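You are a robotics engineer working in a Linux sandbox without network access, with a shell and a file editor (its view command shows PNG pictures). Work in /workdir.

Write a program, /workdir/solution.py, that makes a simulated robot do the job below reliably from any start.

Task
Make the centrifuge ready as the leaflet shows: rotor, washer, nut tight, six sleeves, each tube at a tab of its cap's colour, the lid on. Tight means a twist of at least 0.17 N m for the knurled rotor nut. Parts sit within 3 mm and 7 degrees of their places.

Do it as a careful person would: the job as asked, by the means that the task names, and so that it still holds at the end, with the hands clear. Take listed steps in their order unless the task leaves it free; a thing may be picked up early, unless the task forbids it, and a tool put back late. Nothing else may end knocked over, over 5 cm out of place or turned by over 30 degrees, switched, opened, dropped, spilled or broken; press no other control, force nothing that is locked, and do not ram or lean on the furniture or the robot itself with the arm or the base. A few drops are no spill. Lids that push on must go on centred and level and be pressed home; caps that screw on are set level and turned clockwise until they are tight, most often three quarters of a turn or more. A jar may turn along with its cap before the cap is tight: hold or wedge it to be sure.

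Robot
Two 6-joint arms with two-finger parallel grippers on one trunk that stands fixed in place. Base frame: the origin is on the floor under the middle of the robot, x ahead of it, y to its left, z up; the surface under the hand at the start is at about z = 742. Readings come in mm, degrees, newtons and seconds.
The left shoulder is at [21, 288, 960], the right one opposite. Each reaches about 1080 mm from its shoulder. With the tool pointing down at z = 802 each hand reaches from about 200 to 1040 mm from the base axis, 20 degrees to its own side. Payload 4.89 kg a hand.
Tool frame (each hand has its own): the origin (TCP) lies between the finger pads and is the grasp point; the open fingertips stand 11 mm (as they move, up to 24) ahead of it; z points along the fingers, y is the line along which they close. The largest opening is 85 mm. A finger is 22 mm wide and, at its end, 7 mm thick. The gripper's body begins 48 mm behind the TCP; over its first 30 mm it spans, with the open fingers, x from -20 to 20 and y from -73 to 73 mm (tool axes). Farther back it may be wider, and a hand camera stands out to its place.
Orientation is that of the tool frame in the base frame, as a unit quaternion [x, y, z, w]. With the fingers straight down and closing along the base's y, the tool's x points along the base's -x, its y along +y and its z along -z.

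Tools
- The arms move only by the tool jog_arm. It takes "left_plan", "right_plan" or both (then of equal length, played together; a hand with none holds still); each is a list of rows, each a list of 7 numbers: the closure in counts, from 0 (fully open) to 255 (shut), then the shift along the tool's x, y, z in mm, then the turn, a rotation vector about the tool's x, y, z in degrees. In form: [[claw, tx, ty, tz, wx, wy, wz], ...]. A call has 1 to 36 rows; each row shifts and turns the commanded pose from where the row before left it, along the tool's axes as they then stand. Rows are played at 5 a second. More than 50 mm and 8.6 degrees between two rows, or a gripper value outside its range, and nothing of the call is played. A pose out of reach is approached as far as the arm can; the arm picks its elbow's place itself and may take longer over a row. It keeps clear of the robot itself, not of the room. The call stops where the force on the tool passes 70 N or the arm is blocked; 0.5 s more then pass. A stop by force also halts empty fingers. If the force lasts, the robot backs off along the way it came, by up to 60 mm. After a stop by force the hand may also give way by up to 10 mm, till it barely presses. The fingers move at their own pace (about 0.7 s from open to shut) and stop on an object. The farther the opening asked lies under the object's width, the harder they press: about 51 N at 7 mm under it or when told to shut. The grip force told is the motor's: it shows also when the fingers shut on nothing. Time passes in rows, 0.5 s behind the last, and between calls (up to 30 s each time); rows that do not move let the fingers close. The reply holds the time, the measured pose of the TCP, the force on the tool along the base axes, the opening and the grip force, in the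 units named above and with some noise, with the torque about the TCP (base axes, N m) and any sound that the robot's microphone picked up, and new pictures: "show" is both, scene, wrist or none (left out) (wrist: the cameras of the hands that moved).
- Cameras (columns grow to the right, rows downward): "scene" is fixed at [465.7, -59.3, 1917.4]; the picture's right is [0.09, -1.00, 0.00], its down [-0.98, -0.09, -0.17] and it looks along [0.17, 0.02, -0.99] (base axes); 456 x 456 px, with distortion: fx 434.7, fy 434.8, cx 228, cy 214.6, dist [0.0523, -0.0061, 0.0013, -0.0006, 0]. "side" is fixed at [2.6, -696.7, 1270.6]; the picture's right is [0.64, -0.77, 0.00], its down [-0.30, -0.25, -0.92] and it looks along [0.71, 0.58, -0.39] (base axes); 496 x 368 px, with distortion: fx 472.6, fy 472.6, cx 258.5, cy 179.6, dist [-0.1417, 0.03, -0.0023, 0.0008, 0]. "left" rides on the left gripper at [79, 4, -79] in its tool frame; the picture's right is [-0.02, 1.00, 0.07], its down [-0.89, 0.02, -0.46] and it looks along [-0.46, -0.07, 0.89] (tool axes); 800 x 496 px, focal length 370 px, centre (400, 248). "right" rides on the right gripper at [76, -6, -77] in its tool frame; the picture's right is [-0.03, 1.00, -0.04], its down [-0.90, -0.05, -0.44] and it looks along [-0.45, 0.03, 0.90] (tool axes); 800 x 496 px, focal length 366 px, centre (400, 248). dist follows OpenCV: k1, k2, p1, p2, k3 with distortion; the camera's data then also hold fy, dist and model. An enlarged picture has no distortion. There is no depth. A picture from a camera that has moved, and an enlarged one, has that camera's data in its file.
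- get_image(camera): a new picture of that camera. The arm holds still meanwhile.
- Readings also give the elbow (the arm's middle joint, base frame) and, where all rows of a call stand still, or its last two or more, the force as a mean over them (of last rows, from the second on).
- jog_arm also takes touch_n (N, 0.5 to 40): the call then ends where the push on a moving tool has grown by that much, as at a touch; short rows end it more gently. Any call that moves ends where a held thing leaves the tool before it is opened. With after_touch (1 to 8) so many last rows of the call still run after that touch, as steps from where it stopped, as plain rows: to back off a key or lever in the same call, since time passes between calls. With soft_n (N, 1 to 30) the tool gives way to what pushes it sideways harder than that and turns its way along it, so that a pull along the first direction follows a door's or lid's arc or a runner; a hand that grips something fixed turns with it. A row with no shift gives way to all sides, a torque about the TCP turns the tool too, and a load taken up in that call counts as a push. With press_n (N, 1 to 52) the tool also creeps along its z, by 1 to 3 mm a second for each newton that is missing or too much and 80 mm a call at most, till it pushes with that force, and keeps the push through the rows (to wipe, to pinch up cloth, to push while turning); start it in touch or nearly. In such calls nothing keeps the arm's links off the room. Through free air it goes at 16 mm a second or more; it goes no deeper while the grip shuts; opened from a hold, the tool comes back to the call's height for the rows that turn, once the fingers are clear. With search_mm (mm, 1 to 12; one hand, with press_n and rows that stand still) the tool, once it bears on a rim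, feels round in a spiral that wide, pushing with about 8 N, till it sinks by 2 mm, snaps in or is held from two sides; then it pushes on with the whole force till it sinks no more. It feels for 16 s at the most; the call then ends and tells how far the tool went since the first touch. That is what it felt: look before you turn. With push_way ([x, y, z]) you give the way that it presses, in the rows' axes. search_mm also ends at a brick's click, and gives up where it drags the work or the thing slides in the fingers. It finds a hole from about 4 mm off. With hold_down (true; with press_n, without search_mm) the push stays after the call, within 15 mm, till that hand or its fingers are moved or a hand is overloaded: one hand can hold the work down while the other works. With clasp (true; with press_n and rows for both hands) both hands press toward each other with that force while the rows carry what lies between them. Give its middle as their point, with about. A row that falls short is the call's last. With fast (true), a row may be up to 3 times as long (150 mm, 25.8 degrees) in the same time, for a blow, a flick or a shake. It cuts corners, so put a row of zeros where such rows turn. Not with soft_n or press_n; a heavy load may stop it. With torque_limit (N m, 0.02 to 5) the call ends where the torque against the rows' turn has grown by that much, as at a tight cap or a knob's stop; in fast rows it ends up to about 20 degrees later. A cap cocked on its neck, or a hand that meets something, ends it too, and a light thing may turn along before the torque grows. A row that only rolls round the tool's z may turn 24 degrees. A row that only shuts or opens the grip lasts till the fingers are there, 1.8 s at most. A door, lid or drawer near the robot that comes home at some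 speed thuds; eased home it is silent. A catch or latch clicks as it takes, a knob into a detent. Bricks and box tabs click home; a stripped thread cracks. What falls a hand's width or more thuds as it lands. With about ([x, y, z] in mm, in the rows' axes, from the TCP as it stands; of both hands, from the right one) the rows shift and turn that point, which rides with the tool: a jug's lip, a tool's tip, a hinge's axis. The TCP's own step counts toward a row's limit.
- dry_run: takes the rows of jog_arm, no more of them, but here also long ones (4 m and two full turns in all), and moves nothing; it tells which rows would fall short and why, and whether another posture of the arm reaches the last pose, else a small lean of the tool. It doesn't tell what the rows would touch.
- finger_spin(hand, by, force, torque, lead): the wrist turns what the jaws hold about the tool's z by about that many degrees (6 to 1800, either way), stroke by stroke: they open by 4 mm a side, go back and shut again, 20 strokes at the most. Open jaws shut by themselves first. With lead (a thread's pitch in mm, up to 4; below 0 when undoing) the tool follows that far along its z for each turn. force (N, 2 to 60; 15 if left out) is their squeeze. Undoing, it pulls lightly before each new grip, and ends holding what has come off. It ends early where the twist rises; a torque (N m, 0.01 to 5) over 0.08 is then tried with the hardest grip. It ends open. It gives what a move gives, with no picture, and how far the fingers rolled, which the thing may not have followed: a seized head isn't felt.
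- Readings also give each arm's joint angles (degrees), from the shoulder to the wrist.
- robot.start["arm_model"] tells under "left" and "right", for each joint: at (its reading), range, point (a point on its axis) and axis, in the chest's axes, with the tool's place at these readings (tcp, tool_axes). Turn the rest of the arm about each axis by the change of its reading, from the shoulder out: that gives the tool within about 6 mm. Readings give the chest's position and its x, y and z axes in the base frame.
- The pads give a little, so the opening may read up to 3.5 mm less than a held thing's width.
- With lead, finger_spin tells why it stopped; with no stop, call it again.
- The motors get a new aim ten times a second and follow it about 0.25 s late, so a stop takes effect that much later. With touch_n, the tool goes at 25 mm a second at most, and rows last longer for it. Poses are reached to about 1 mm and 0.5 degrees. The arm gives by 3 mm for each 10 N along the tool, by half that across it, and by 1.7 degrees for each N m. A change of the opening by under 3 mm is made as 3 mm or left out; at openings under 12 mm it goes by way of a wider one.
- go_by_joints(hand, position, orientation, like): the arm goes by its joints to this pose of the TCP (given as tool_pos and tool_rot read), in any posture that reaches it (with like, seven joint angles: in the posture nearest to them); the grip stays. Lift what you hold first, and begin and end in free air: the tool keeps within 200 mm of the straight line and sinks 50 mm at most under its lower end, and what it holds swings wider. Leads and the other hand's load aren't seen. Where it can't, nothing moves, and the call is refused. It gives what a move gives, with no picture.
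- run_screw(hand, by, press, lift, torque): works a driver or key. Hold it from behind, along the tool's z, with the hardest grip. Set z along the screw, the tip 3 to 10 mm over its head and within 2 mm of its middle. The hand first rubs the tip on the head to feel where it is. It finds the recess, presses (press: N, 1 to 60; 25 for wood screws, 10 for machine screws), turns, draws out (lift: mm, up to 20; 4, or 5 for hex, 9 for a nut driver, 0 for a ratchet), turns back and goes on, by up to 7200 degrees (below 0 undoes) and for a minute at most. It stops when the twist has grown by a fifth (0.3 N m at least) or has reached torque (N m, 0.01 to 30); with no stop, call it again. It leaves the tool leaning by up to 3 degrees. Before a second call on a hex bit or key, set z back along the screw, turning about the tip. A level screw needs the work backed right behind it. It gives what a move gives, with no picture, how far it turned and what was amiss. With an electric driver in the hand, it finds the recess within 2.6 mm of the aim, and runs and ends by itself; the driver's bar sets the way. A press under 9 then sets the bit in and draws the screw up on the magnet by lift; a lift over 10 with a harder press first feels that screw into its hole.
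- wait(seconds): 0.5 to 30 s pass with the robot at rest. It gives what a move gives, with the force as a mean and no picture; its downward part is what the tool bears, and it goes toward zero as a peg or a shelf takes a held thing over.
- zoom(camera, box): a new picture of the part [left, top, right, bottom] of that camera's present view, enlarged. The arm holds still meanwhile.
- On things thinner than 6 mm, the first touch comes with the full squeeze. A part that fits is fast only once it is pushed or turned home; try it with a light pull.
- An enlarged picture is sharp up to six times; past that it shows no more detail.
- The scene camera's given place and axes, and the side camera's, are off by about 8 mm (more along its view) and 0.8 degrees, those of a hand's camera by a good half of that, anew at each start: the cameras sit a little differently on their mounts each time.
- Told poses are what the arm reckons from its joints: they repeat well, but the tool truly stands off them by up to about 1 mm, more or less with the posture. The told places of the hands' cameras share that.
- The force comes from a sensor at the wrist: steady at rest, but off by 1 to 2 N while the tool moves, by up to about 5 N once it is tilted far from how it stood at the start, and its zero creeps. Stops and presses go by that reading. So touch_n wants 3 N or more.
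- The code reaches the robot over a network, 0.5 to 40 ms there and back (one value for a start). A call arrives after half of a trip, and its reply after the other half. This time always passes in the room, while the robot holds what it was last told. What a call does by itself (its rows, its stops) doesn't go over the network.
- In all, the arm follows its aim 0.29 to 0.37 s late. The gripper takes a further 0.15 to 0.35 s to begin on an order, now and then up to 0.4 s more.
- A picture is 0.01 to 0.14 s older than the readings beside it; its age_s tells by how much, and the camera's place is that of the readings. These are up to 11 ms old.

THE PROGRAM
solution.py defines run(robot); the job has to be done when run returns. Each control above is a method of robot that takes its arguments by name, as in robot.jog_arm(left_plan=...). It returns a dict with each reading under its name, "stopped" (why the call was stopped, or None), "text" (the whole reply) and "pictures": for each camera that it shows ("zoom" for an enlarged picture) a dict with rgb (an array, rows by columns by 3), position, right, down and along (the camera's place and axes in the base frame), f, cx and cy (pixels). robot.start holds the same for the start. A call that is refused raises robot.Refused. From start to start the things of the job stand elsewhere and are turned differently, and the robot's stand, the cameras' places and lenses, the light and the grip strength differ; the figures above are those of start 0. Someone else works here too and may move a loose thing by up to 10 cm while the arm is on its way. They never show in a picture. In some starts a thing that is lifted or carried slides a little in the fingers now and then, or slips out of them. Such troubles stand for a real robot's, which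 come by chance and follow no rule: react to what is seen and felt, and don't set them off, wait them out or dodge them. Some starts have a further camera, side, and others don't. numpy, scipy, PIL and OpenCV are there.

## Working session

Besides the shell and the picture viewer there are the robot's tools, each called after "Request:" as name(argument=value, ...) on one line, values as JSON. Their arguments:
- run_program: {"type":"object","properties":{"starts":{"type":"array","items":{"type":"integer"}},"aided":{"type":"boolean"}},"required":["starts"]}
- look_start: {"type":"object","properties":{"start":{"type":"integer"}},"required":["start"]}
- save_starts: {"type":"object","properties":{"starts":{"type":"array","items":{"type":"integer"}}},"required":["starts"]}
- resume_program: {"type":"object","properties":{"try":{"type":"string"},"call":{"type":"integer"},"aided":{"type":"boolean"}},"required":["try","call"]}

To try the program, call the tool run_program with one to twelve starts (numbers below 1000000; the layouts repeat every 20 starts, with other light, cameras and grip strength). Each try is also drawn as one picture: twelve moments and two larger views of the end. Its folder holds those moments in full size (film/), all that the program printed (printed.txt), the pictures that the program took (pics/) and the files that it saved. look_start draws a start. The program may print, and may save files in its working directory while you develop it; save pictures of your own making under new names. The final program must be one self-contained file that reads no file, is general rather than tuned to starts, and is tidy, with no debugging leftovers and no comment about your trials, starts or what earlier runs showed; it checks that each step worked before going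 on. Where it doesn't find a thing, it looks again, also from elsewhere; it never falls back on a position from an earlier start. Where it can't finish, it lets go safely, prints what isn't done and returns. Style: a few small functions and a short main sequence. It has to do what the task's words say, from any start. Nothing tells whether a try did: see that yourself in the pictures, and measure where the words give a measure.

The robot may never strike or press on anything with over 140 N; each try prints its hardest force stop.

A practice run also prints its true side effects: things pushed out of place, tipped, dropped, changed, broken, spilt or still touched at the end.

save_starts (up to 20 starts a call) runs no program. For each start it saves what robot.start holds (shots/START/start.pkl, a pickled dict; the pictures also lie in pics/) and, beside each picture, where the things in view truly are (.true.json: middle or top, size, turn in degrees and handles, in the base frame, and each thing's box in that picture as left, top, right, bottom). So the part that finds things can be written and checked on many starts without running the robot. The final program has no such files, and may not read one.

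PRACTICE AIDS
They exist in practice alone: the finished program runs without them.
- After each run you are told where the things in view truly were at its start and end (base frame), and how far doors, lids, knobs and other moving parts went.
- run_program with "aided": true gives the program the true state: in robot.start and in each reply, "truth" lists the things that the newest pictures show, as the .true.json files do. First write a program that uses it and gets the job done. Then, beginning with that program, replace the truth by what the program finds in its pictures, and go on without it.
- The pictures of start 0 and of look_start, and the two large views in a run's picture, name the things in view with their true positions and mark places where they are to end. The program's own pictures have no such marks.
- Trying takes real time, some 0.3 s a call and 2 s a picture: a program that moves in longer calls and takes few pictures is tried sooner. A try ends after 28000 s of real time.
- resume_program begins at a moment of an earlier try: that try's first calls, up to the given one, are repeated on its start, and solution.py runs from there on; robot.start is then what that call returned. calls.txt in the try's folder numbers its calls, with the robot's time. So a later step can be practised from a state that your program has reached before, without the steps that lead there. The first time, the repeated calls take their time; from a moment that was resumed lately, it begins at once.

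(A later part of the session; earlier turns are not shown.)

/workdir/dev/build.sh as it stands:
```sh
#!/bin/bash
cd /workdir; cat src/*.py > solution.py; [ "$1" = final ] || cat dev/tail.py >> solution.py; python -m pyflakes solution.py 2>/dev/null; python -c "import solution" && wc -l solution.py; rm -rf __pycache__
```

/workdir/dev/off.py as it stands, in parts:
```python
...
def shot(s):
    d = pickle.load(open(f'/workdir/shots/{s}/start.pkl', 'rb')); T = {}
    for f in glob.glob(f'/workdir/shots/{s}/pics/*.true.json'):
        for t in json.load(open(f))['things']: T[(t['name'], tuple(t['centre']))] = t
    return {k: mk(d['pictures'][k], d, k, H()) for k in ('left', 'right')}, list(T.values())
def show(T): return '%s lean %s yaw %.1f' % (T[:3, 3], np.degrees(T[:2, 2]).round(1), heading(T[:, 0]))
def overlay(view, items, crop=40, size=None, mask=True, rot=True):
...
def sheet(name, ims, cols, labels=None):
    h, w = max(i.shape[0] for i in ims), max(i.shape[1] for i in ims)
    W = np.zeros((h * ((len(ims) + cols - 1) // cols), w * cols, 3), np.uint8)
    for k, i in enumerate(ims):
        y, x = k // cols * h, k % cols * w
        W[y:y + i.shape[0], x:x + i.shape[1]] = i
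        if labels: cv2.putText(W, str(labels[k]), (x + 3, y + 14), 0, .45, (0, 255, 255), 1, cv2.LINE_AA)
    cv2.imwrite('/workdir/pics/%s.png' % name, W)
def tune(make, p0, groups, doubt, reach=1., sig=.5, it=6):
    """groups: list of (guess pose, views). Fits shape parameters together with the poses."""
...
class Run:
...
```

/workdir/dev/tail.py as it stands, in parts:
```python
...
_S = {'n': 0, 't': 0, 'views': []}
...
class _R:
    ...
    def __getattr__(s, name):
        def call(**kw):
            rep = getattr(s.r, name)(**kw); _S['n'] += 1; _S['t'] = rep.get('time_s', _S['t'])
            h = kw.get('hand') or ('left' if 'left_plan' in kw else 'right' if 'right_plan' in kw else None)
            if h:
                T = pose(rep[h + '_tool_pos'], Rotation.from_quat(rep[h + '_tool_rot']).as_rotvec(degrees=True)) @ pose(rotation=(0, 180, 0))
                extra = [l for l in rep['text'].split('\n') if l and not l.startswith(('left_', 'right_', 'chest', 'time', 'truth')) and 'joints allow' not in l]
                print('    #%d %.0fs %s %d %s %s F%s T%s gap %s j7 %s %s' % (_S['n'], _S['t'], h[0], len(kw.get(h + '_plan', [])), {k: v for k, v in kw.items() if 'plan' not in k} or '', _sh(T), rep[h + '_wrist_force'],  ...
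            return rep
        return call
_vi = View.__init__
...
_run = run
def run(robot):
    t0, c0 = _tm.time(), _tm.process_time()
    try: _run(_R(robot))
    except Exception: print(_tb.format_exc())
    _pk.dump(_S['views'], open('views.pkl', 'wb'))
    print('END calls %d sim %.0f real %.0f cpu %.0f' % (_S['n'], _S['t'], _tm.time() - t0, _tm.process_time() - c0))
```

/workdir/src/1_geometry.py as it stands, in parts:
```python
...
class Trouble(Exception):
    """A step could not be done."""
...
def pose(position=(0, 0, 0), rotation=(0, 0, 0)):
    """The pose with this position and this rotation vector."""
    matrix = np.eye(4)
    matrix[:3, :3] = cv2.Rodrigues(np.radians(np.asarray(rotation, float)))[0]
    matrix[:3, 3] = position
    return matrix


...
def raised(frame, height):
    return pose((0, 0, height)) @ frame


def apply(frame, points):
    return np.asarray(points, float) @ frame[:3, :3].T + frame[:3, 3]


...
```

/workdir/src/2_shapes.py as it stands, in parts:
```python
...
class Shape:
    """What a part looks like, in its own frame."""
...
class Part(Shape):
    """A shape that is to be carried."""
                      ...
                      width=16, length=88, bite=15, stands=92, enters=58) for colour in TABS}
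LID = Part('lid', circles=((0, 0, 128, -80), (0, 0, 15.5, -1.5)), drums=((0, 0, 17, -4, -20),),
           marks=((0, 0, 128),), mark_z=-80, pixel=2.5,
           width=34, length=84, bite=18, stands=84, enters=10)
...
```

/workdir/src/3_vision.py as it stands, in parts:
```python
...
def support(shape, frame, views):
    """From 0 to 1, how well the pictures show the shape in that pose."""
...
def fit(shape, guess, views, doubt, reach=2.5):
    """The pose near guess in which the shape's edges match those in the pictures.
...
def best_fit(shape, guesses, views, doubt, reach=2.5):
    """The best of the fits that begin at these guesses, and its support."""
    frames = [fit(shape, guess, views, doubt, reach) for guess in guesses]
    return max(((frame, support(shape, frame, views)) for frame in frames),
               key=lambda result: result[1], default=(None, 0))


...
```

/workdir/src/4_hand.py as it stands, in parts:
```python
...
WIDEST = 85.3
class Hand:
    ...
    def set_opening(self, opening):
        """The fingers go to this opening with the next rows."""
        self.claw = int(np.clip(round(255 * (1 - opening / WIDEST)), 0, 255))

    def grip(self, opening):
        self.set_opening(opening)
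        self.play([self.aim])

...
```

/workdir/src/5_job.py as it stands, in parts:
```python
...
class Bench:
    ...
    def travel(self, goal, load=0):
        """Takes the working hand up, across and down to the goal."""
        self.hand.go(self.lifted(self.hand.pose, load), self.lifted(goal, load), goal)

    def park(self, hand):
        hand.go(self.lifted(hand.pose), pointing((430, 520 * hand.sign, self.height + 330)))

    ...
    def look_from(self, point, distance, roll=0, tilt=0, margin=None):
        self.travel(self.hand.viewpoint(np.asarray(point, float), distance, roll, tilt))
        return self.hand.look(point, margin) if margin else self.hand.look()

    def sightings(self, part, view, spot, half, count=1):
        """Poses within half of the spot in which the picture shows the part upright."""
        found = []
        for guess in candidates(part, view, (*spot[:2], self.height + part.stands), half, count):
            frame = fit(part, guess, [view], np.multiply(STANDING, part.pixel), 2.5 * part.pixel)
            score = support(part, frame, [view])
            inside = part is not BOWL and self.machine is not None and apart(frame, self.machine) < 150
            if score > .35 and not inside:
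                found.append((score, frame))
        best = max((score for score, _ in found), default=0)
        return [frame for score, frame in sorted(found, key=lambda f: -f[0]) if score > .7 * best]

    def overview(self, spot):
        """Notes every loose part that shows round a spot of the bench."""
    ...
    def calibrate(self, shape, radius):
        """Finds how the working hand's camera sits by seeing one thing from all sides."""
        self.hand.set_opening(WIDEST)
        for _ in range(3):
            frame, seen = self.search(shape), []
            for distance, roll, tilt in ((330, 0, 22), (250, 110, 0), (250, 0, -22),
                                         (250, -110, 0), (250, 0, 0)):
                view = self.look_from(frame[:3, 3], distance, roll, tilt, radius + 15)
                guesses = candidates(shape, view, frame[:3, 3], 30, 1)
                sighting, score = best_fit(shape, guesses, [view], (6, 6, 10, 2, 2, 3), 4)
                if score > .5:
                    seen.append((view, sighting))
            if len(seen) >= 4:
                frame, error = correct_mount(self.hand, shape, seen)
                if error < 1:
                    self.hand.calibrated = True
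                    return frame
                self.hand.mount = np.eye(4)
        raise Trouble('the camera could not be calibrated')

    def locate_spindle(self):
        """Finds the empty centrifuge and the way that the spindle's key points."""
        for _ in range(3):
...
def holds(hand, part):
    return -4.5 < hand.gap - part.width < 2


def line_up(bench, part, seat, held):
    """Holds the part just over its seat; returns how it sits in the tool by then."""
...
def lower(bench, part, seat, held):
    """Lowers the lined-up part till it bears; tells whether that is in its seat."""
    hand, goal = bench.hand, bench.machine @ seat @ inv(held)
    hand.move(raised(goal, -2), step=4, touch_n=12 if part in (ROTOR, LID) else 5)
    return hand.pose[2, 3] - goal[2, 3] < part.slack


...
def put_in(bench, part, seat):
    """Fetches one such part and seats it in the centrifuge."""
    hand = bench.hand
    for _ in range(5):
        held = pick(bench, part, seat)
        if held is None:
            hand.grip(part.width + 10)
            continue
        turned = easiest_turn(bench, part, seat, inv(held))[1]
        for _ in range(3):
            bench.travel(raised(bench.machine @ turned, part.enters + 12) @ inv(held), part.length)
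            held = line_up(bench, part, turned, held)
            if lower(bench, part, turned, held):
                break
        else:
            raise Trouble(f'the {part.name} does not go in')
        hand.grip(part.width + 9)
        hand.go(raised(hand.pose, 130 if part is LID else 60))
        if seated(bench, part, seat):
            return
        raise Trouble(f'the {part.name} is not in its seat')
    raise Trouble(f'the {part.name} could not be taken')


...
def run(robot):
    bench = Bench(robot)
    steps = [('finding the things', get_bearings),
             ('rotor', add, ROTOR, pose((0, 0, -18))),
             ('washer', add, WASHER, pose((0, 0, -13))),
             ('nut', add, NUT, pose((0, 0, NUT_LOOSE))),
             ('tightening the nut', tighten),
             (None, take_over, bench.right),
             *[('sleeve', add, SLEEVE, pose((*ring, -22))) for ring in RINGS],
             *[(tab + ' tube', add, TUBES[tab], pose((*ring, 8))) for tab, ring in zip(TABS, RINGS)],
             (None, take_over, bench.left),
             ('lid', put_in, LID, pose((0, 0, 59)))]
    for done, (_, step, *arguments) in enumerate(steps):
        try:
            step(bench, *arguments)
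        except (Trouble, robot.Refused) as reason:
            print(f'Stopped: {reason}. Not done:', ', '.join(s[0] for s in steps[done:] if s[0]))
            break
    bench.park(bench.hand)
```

View /workdir/pics/a.png

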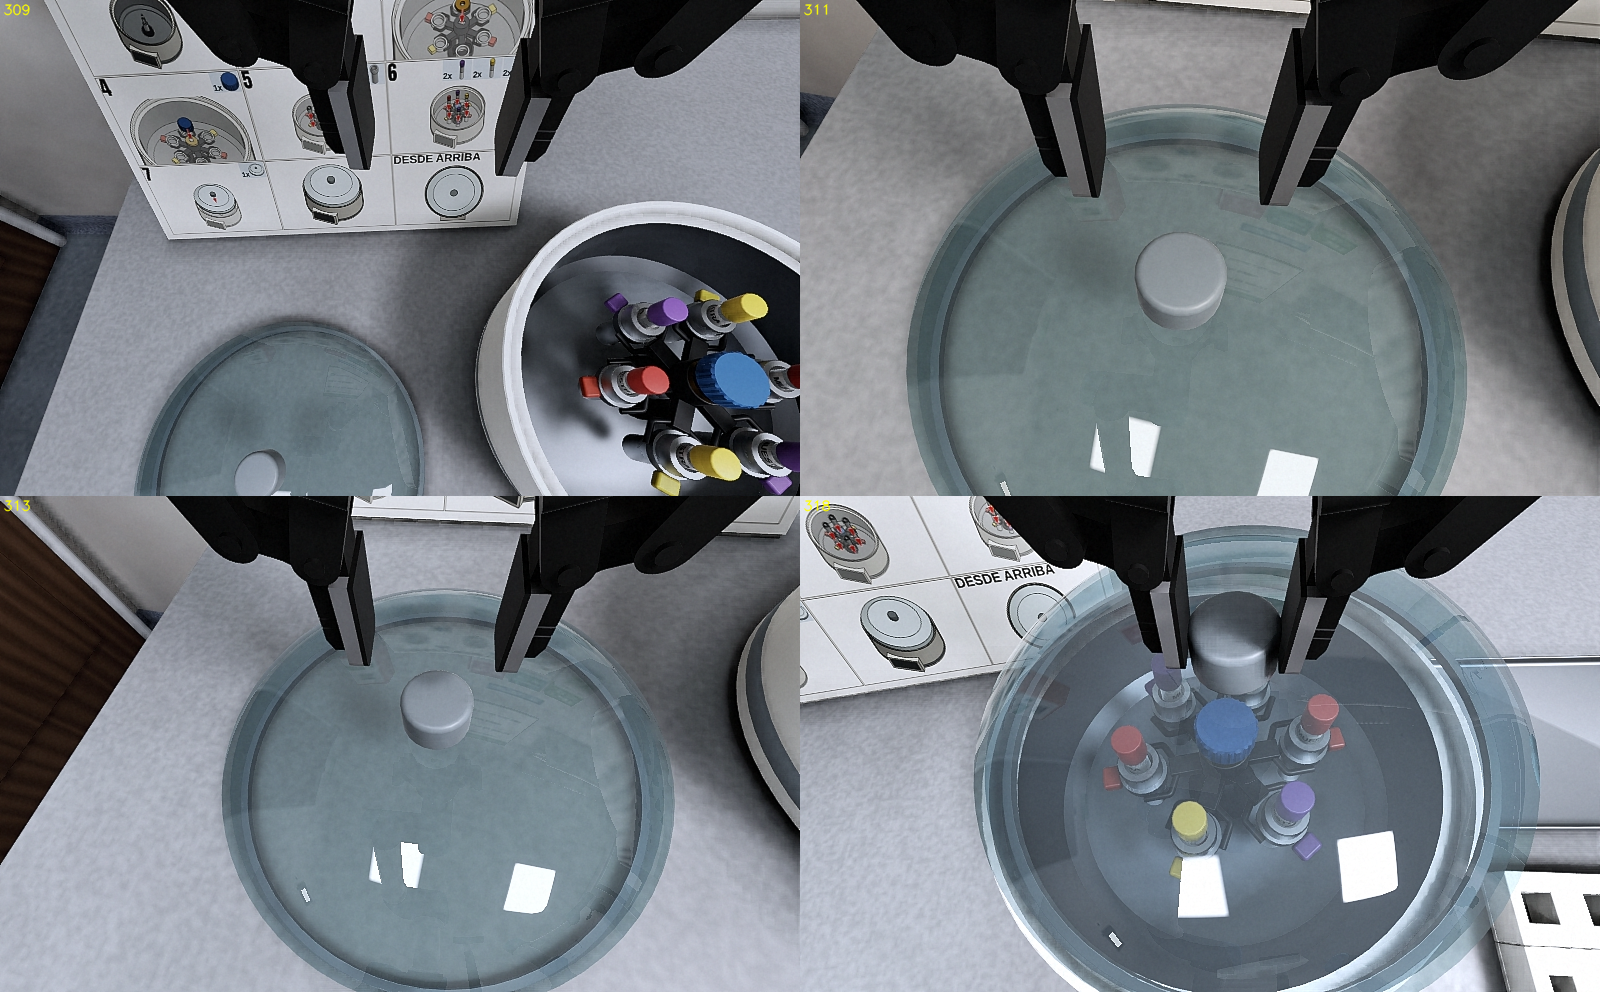

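```bash
cd /workdir && python - <<'E'
exec(open('dev/off.py').read())
R=Run('011_start23')
v,T=shot(3)
for t in T:
    if 'lid' in t['name'] or 'centrif' in t['name']: print(t)
views=[R(n) for n in (309,311,313)]
G=pose((691,437,832.3))
# radial profiles: for each z, edge strength against radius, summed over views
import matplotlib; matplotlib.use('Agg'); import matplotlib.pyplot as plt
rs=np.arange(105,145,.25); zs=np.arange(-95,-55,.5)
M=np.zeros((len(zs),len(rs)))
for i,z in enumerate(zs):
    for j,r in enumerate(rs):
        M[i,j]=support(Shape('c',circles=((0,0,r,z),)),G,views)
plt.figure(figsize=(9,7)); plt.imshow(M,extent=(rs[0],rs[-1],zs[0],zs[-1]),origin='lower'); plt.colorbar(); plt.savefig('pics/b.png')
im=views[1].rgb[::-1,::-1,::-1]
a=cv2.resize(im[80:260,280:520],None,fx=3.3,fy=3.3,interpolation=cv2.INTER_CUBIC); b=cv2.resize(im[280:460,520:760],None,fx=3.3,fy=3.3,interpolation=cv2.INTER_CUBIC); c=cv2.resize(im[200:380,260:500],None,fx=3.3,fy=3.3,interpolation=cv2.INTER_CUBIC)
sheet('a',[a,b,c,cv2.resize(cv2.imread('pics/b.png'),(792,594))],2)
E
```

```text
{'name': 'benchtop centrifuge', 'centre': [789.0, 131.0, 824.0], 'size': [274.0, 287.0, 152.0], 'yaw': -81.0, 'tilt': 0, 'foot_top_z': [748.0, 900.0], 'box': [269, 268, 545, 496]}
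{'name': 'domed centrifuge lid', 'centre': [691.0, 437.0, 790.0], 'size': [256.0, 256.0, 84.0], 'yaw': -64.0, 'tilt': 0, 'foot_top_z': [748.0, 832.0], 'box': [558, 190, 800, 414]}Traceback (most recent call last):
  File "<stdin>", line 9, in <module>
ModuleNotFoundError: No module named 'matplotlib'
```

View /workdir/pics/a.png

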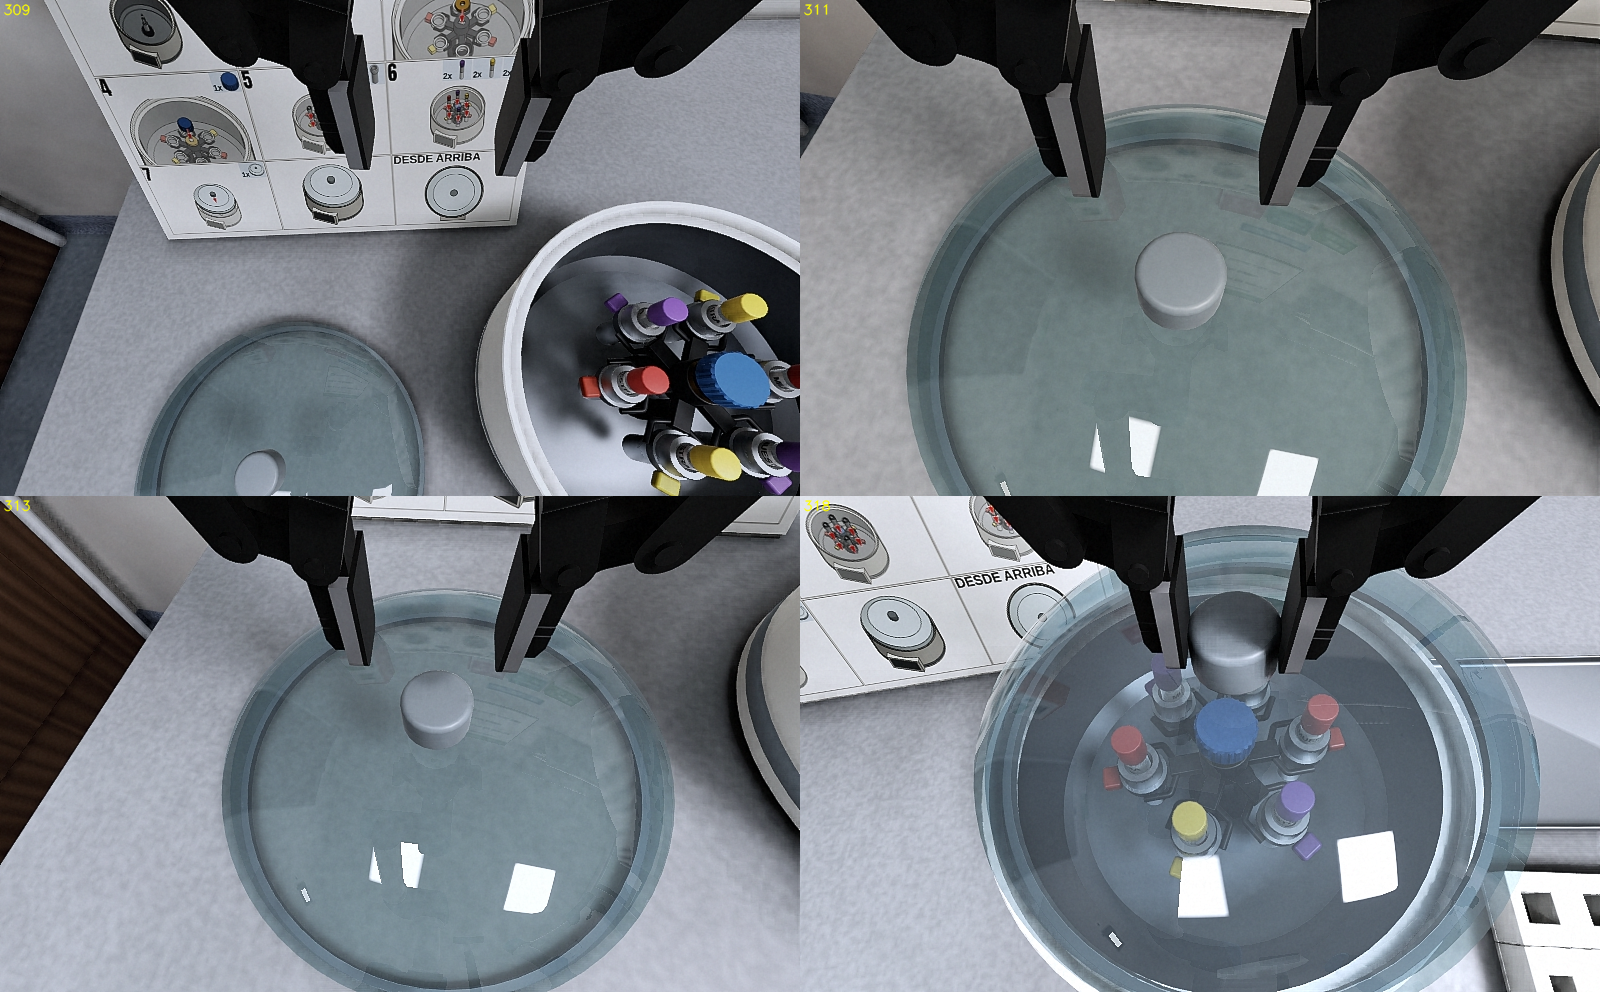

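```bash
cd /workdir && rm pics/a.png && python - <<'E'
exec(open('dev/off.py').read())
R=Run('011_start23')
views=[R(n) for n in (309,311,313)]
G=pose((691,437,832))
rs=np.arange(110,140,.25); zs=np.arange(-90,-40,.5)
M=np.array([[support(Shape('c',circles=((0,0,r,z),)),G,views) for r in rs] for z in zs])
from scipy.ndimage import maximum_filter
for i,j in zip(*np.where((M==maximum_filter(M,9))&(M>.45))): print(rs[j],zs[i],round(M[i,j],2))
hm=cv2.applyColorMap((M.clip(0,1)*255).astype(np.uint8)[::-1],cv2.COLORMAP_JET)
im=views[1].rgb[::-1,::-1,::-1]
z=lambda a:cv2.resize(a,None,fx=2.8,fy=2.8,interpolation=cv2.INTER_CUBIC)
sheet('a',[z(im[80:260,280:520]),z(im[280:460,520:760]),z(im[200:380,260:500]),cv2.resize(hm,(672,504))],2)
E
```

```text
128.25 -90.0 0.49
124.5 -86.5 0.61
124.0 -79.5 0.82
119.25 -79.0 0.55
128.25 -79.0 0.45
118.75 -72.5 0.6
131.5 -62.5 0.57
124.25 -57.5 0.56
128.0 -55.0 0.68
```

View /workdir/pics/a.png

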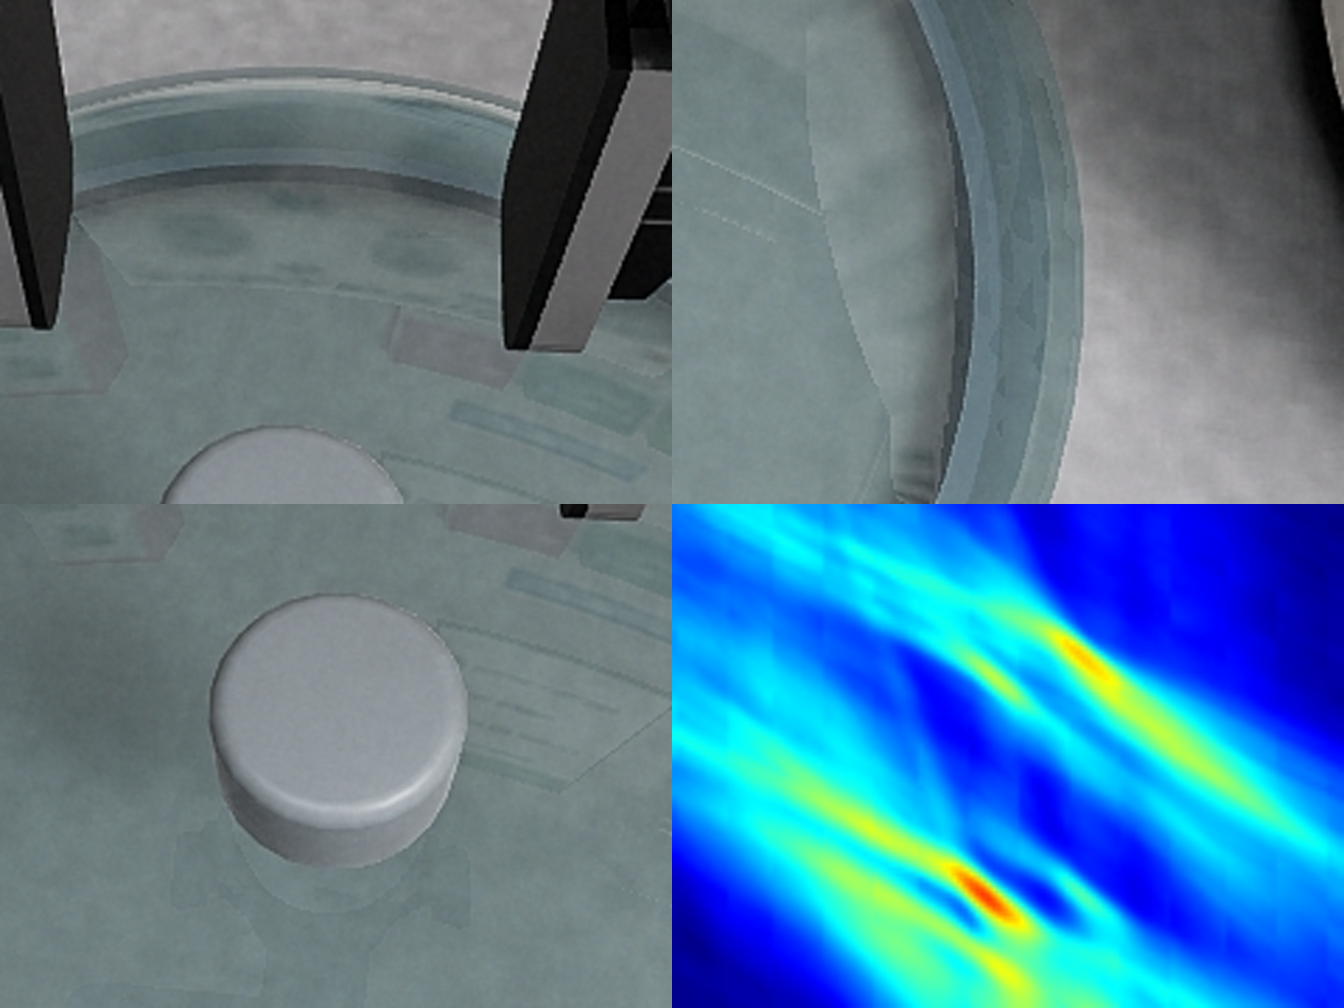

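```bash
cd /workdir && rm pics/a.png && python - <<'E'
exec(open('dev/off.py').read())
R=Run('011_start23')
views=[R(n) for n in (309,311,313)]
G=pose((691,437,832))
def make(r1,z1,r2,r3,z3,r4,z4):
    return Shape('l',circles=((0,0,r1,z1),(0,0,r2,-80),(0,0,r3,z3),(0,0,r4,z4)),drums=((0,0,16.9,-3,-19),))
p,F=tune(make,[128,-55,124,16.5,-2,17,-21],[(G,views)],(1,1,.3,.1,.1,0),reach=2)
print(show(F[0]),support(make(*p),F[0],views))
S=make(*p)
ims=[overlay(v,[(S,F[0])],size=(660,500)) for v in views]
for v in views:
    f=fit(S,G@pose((3,-2,0)),[v],(5,5,3,.3,.3,0),6); print(show(f),support(S,f,[v]))
for n in 318,322,324,328:
    v=R(n); f,s=best_fit(S,[v.tool@pose((x,0,z),(0,180,0))@pose(rotation=(0,a,0)) for x in (-5,0,5) for z in (10,14) for a in (-4,0,4)],[v],(3,1,3,1,3,0),4); print(n,show(f),s,show(inv(v.tool)@f))
    if n==318: ims.append(overlay(v,[(S,f)],size=(660,500)))
sheet('a',ims,2)
E
```

```text
params [128.41 -56.1  124.05  16.8   -3.27  16.87 -21.38] +- [0.13 0.26 0.09 0.05 0.28 0.13 0.6 ]
[691.02 436.78 832.28] lean [-0.1  0. ] yaw 0.0 0.7869934661006
[690.27 436.11 831.72] lean [-0.5 -0.1] yaw -0.0 0.7100137305547619
[690.76 436.76 832.29] lean [-0.1  0. ] yaw 0.0 0.8156718421517851
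[691.16 436.84 832.58] lean [-0.2  0. ] yaw 0.0 0.8334740087742971
318 [802.73 130.93 972.54] lean [0.2 1.3] yaw -5.3 0.46648719312827114 [-5.9   0.   14.29] lean [-0.3  1.2] yaw -180.0
322 [802.41 133.6  972.45] lean [-2.6  2.6] yaw -5.3 0.7275889114834935 [-4.43  0.72 13.1 ] lean [2.2 2.4] yaw -180.0
324 [801.31 131.58 973.75] lean [-0.8  1.2] yaw -5.3 0.4428352006106225 [-4.84  0.63 13.2 ] lean [0.3 1.2] yaw 180.0
328 [800.94 132.2  972.81] lean [-2.7  1.8] yaw -5.4 0.7429989914776506 [-4.6   0.41 13.43] lean [3.7 2. ] yaw -180.0
```

View /workdir/pics/a.png

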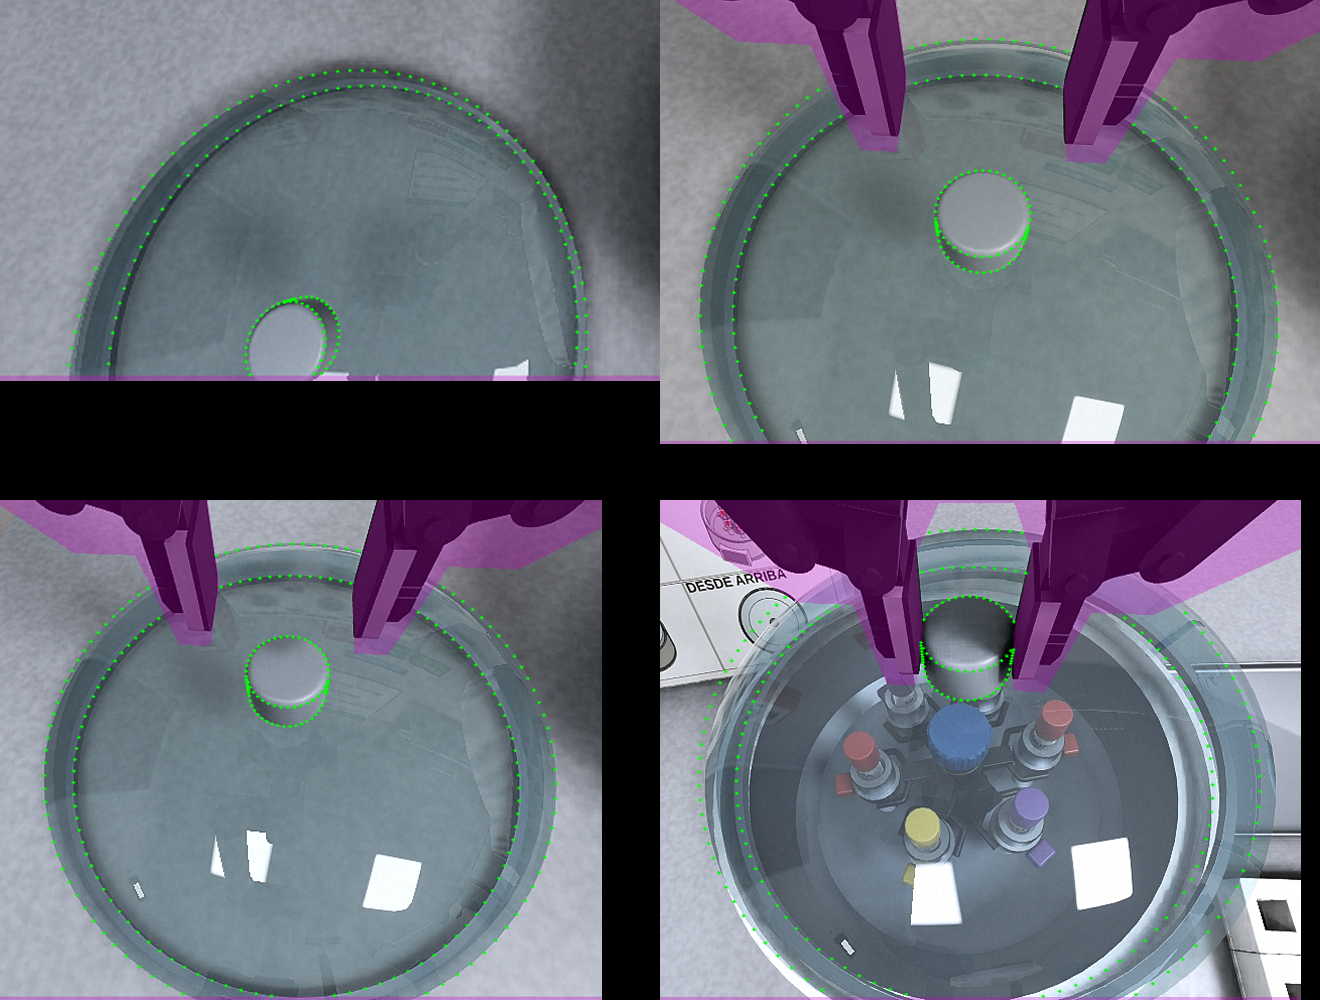

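```bash
cd /workdir
python - <<'E'
s=open('src/2_shapes.py').read()
a=s.index("LID = Part("); b=s.index("LOOSE =")
s=s[:a]+'''LID = Part('lid', circles=((0, 0, 128.4, -56.1), (0, 0, 124.05, -80),
                           (0, 0, 16.8, -3.3), (0, 0, 16.85, -21.4)),
           drums=((0, 0, 16.9, -3, -19),), marks=((0, 0, 128.4),), mark_z=-56.1, pixel=2.5,
           width=34, length=84, bite=18, stands=84, enters=10)
'''+s[b:]
open('src/2_shapes.py','w').write(s)
s=open('src/5_job.py').read()
s=s.replace('''        for _ in range(3):
            bench.travel(raised(bench.machine @ turned, part.enters + 12) @ inv(held), part.length)
            held = line_up(bench, part, turned, held)
            if lower(bench, part, turned, held):
                break
        else:
            raise Trouble(f'the {part.name} does not go in')
''','''        try:
            for _ in range(3):
                bench.travel(raised(bench.machine @ turned, part.enters + 12) @ inv(held), part.length)
                held = line_up(bench, part, turned, held)
                if lower(bench, part, turned, held):
                    break
            else:
                raise Trouble(f'the {part.name} does not go in')
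        except Trouble:
            if holds(hand, part):
                raise
            hand.set_opening(WIDEST)
            spot = hand.pose[:2, 3]
            bench.robot.get_image(camera='scene')
            for roll in -90, 90, 0:
                bench.look_from((*spot, bench.height), 330, roll)
            bench.overview(spot)
            continue
''')
s=s.replace("""    for _ in range(5):
        held = pick""","""    if part is LID:
        bench.last_find = pose((-60, 330, 0)) @ bench.machine
    for _ in range(5):
        held = pick""")
s=s.replace("""            if score > .35 and not inside:""","""            if score > (.5 if part is LID else .35) and not inside:""")
s=s.replace("""            break
    bench.park(bench.hand)""","""            bench.hand.grip(bench.hand.gap + 10)
            if 'sleeve' not in str(reason) and 'tube' not in str(reason): break
    bench.park(bench.hand)""")
open('src/5_job.py','w').write(s)
s=open('dev/tail.py').read()
s=s.replace("""            return rep
        return call""","""                _S['tool'] = T @ pose(rotation=(0, 180, 0))
            _truth(rep)
            return rep
        return call
def _truth(rep, quiet=False):
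    known = _S.setdefault('known', [])
    if rep.get('truth'): _S.setdefault('truths', {})[_S['n']] = rep['truth']
    for t in rep.get('truth') or []:
        c = np.array(t['centre'])
        if not any(n == t['name'] and norm(c - k) < 1.8 for n, k in known):
            known.append((t['name'], c))
            if not quiet:
                local = apply(inv(_S['tool']), c) if 'tool' in _S else c
                print('      TRUTH #%d %s %s tilt %s yaw %s%s' % (_S['n'], t['name'], c, t.get('tilt'), t.get('yaw'), ' inhand %s' % local if norm(local) < 62 else ''))""")
s=s.replace("    try: _run(_R(robot))","    _truth(robot.start, True)\n    try: _run(_R(robot))")
s=s.replace("    print('END calls","    _pk.dump(_S.get('truths'), open('truths.pkl', 'wb'))\n    print('.' * 1500)\n    print('END calls")
open('dev/tail.py','w').write(s)
E
dev/build.sh
```

```text
1003 solution.py
```

Request:
run_program(starts=[20,21,22,24,25,26,27,28], aided=true)

```text
start 20: the program ran to its end; ended at 535 s after 318 calls; force stops 0; side effects: none; picture: runs/012_start20/film.png
truly, at the start (base frame, mm): benchtop centrifuge middle [765.0, -45.0, 818.0], turned -78.0 degrees; six-armed rotor middle [783.0, -300.0, 761.0], turned -116.0 degrees; rotor washer middle [832.0, -430.0, 757.0], turned -93.0 degrees; tube sleeve middle [657.0, -244.0, 780.0], turned 109.0 degrees; red-capped sample tube middle [608.0, -287.0, 790.0], turned 178.0 degrees; tube sleeve middle [656.0, -287.0, 780.0], turned -67.0 degrees; yellow-capped sample tube middle [606.0, -373.0, 790.0], turned 133.0 degrees; tube sleeve middle [656.0, -330.0, 780.0], turned 2.0 degrees; purple-capped sample tube middle [608.0, -244.0, 790.0], turned 155.0 degrees; tube sleeve middle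 [655.0, -373.0, 780.0], turned -45.0 degrees; red-capped sample tube middle [605.0, -459.0, 790.0], turned 36.0 degrees; tube sleeve middle [655.0, -416.0, 780.0], turned 173.0 degrees; yellow-capped sample tube middle [607.0, -330.0, 790.0], turned 33.0 degrees; tube sleeve middle [654.0, -459.0, 780.0], turned 73.0 degrees; purple-capped sample tube middle [606.0, -416.0, 790.0], turned -85.0 degrees; domed centrifuge lid middle [708.0, 308.0, 784.0], turned -90.0 degrees
truly, at the end (base frame, mm): benchtop centrifuge middle [765.0, -45.0, 818.0], turned -78.0 degrees; six-armed rotor middle [772.0, -44.0, 861.0], turned 102.0 degrees; rotor washer middle [772.0, -44.0, 878.0], turned -81.0 degrees; tube sleeve middle [735.0, -77.0, 838.0], turned 121.0 degrees; red-capped sample tube middle [762.0, 5.0, 858.0], turned 160.0 degrees; tube sleeve middle [762.0, 5.0, 838.0], turned 34.0 degrees; yellow-capped sample tube middle [821.0, -60.0, 858.0], turned 160.0 degrees; tube sleeve middle [724.0, -28.0, 838.0], turned -17.0 degrees; purple-capped sample tube middle [810.0, -11.0, 858.0], turned -177.0 degrees; tube sleeve middle [820.0, -59.0, 838.0], turned 12.0 degrees; red-capped sample tube middle [783.0, -93.0, 858.0], turned 63.0 degrees; tube sleeve middle [809.0, -11.0, 838.0], turned -160.0 degrees; yellow-capped sample tube middle [725.0, -27.0, 858.0], turned 60.0 degrees; tube sleeve middle [783.0, -93.0, 838.0], turned 176.0 degrees; purple-capped sample tube middle [735.0, -78.0, 858.0], turned -12.0 degrees; domed centrifuge lid middle [772.0, -43.0, 911.0], turned -122.0 degrees
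772. -43. 922.] tilt 0 yaw -122.0 inhand [ 0.03 -0.01 46.6 ]
  line_up(lid) -> [-0.4  0.6  5.9] l[-0.2  0.2] y-165.3
    #314 528s l 5 {'touch_n': 12} [772.3 -43.2 957.1] l[-0.2 -0.1] y-17.6 F[1.7, 0.2, 4.5] T[0.09, 0.58, 0.05] gap 32.9 j7 6.4 
      TRUTH #314 domed centrifuge lid [772. -43. 911.] tilt 0 yaw -122.0 inhand [ 0.51 -0.02 46.1 ]
  lower(lid) -> True
    #315 530s l 1  [772.2 -43.2 957.1] l[-0.2 -0.1] y-17.6 F[0.7, 0.9, 0.7] T[-0.14, 0.1, 0.0] gap 43.2 j7 6.4 
    #316 531s l 4  [ 770.4  -42.7 1074.4] l[-0.4  0.2] y-17.6 F[1.0, 0.6, 0.4] T[-0.1, 0.14, -0.01] gap 43.2 j7 6.4 ['left hand out of reach, approached as far as the arm can: row 3 (row 3: joint 3 at its end (1 is at the shoulder); short by 10.0 mm and 0.0 degrees)']
  best_fit(lid, (v317)) -> ([772.3 -42.9 951.1] l[ 0.1 -0.2] y102.8, 0.74)
  seated(lid) -> True
    #318 535s l 16  [ 429.   519.2 1072.7] l[ 0.1 -0.1] y0.1 F[1.2, 0.3, 0.5] T[-0.05, 0.15, 0.0] gap 43.2 j7 -35.4 
...............................................................................................................................................................................................................................................................................................................................................................................................................................................................................................................................................................................................................................................................................................................................................................................................................................................................................................................................................................................................................................................................................................................................................................................................................................................................................................................................................................................................................................................................................................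.............................................................
END calls 318 sim 535 real 678 cpu 18

start 21: the program ran to its end; ended at 511 s after 307 calls; force stops 0; side effects: none; picture: runs/012_start21/film.png
truly, at the start (base frame, mm): benchtop centrifuge middle [677.0, 26.0, 824.0], turned 73.0 degrees; six-armed rotor middle [761.0, -233.0, 767.0], turned -74.0 degrees; rotor washer middle [812.0, -350.0, 762.0], turned 94.0 degrees; tube sleeve middle [576.0, -180.0, 786.0], turned -155.0 degrees; red-capped sample tube middle [540.0, -313.0, 796.0], turned 59.0 degrees; tube sleeve middle [580.0, -223.0, 786.0], turned -143.0 degrees; yellow-capped sample tube middle [532.0, -227.0, 796.0], turned 43.0 degrees; tube sleeve middle [585.0, -265.0, 786.0], turned 85.0 degrees; purple-capped sample tube middle [528.0, -185.0, 796.0], turned 107.0 degrees; tube sleeve middle [589.0, -308.0, 786.0], turned -97.0 degrees; red-capped sample tube middle [544.0, -356.0, 796.0], turned 29.0 degrees; tube sleeve middle [593.0, -351.0, 786.0], turned 43.0 degrees; yellow-capped sample tube middle [548.0, -399.0, 796.0], turned 121.0 degrees; tube sleeve middle [597.0, -394.0, 786.0], turned 136.0 degrees; purple-capped sample tube middle [536.0, -270.0, 796.0], turned -131.0 degrees; domed centrifuge lid middle [646.0, 380.0, 790.0], turned -9.0 degrees
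truly, at the end (base frame, mm): benchtop centrifuge middle [677.0, 26.0, 824.0], turned 73.0 degrees; six-armed rotor middle [671.0, 28.0, 867.0], turned -107.0 degrees; rotor washer middle [670.0, 28.0, 884.0], turned 119.0 degrees; tube sleeve middle [623.0, 16.0, 844.0], turned -81.0 degrees; red-capped sample tube middle [686.0, 76.0, 864.0], turned 132.0 degrees; tube sleeve middle [657.0, -20.0, 844.0], turned -70.0 degrees; yellow-capped sample tube middle [706.0, -8.0, 864.0], turned 72.0 degrees; tube sleeve middle [720.0, 39.0, 844.0], turned 113.0 degrees; purple-capped sample tube middle [623.0, 16.0, 864.0], turned 74.0 degrees; tube sleeve middle [705.0, -8.0, 844.0], turned -54.0 degrees; red-capped sample tube middle [657.0, -21.0, 864.0], turned 73.0 degrees; tube sleeve middle [637.0, 64.0, 844.0], turned 86.0 degrees; yellow-capped sample tube middle [637.0, 65.0, 864.0], turned 149.0 degrees; tube sleeve middle [685.0, 75.0, 844.0], turned -150.0 degrees; purple-capped sample tube middle [721.0, 39.0, 864.0], turned -104.0 degrees; domed centrifuge lid middle [670.0, 28.0, 917.0], turned -40.0 degrees
 #302 503s l 2  [671.7  28.3 975.9] l[0.3 0.2] y-16.1 F[-0.1, -0.4, -2.3] T[0.04, -0.04, -0.01] gap 33.6 j7 5.8 
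      TRUTH #302 domed centrifuge lid [670.  28. 929.] tilt 0 yaw -40.0 inhand [ 1.39 -0.55 46.91]
  line_up(lid) -> [ 0.9 -0.5  5.1] l[ 0.1 -0. ] y-164.9
    #303 504s l 5 {'touch_n': 12} [672.4  28.2 964.1] l[ 0.2 -0.3] y-16.1 F[-0.9, -0.3, 5.3] T[0.24, 0.01, 0.07] gap 33.6 j7 5.9 
      TRUTH #303 domed centrifuge lid [670.  28. 917.] tilt 0 yaw -40.0 inhand [ 2.04 -1.02 47.11]
  lower(lid) -> True
    #304 506s l 1  [672.4  28.2 964.2] l[ 0.2 -0.3] y-16.1 F[0.3, -0.1, 0.6] T[0.0, 0.04, 0.01] gap 42.8 j7 6.0 
    #305 508s l 4  [ 671.9   28.1 1091. ] l[ 0.2 -0.3] y-16.0 F[0.3, -0.4, 0.0] T[0.04, 0.04, 0.0] gap 42.8 j7 6.0 
  best_fit(lid, (v306)) -> ([672.1  28.1 955.3] l[0.9 0.1] y73.8, 0.71)
  seated(lid) -> True
    #307 511s l 14  [ 430.2  520.2 1076.9] l[-0.3  0. ] y-0.1 F[0.0, -0.6, 0.2] T[0.04, 0.01, -0.01] gap 42.8 j7 -35.8 
............................................................................................................................................................................................................................................................................................................................................................................................................................................................................................................................................................................................................................................................................................................................................................................................................................................................................................................................................................................................................................................................................................................................................................................................................................................................................................................................................................................................................................................................................................................................................................
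END calls 307 sim 511 real 678 cpu 18

start 22: the program ran to its end; ended at 513 s after 302 calls; force stops 0; side effects: none; picture: runs/012_start22/film.png
truly, at the start (base frame, mm): benchtop centrifuge middle [750.0, 49.0, 823.0], turned -65.0 degrees; six-armed rotor middle [818.0, -220.0, 767.0], turned -92.0 degrees; rotor washer middle [870.0, -335.0, 762.0], turned 94.0 degrees; tube sleeve middle [671.0, -210.0, 785.0], turned -61.0 degrees; red-capped sample tube middle [632.0, -262.0, 795.0], turned -137.0 degrees; tube sleeve middle [680.0, -252.0, 785.0], turned 34.0 degrees; yellow-capped sample tube middle [667.0, -431.0, 795.0], turned -25.0 degrees; tube sleeve middle [689.0, -295.0, 785.0], turned -83.0 degrees; purple-capped sample tube middle [623.0, -220.0, 795.0], turned -69.0 degrees; tube sleeve middle [697.0, -337.0, 785.0], turned -63.0 degrees; red-capped sample tube middle [658.0, -389.0, 795.0], turned -29.0 degrees; tube sleeve middle [706.0, -379.0, 785.0], turned 79.0 degrees; yellow-capped sample tube middle [641.0, -305.0, 795.0], turned -146.0 degrees; tube sleeve middle [715.0, -421.0, 785.0], turned 98.0 degrees; purple-capped sample tube middle [649.0, -347.0, 795.0], turned -78.0 degrees; domed centrifuge lid middle [694.0, 408.0, 789.0], turned -105.0 degrees
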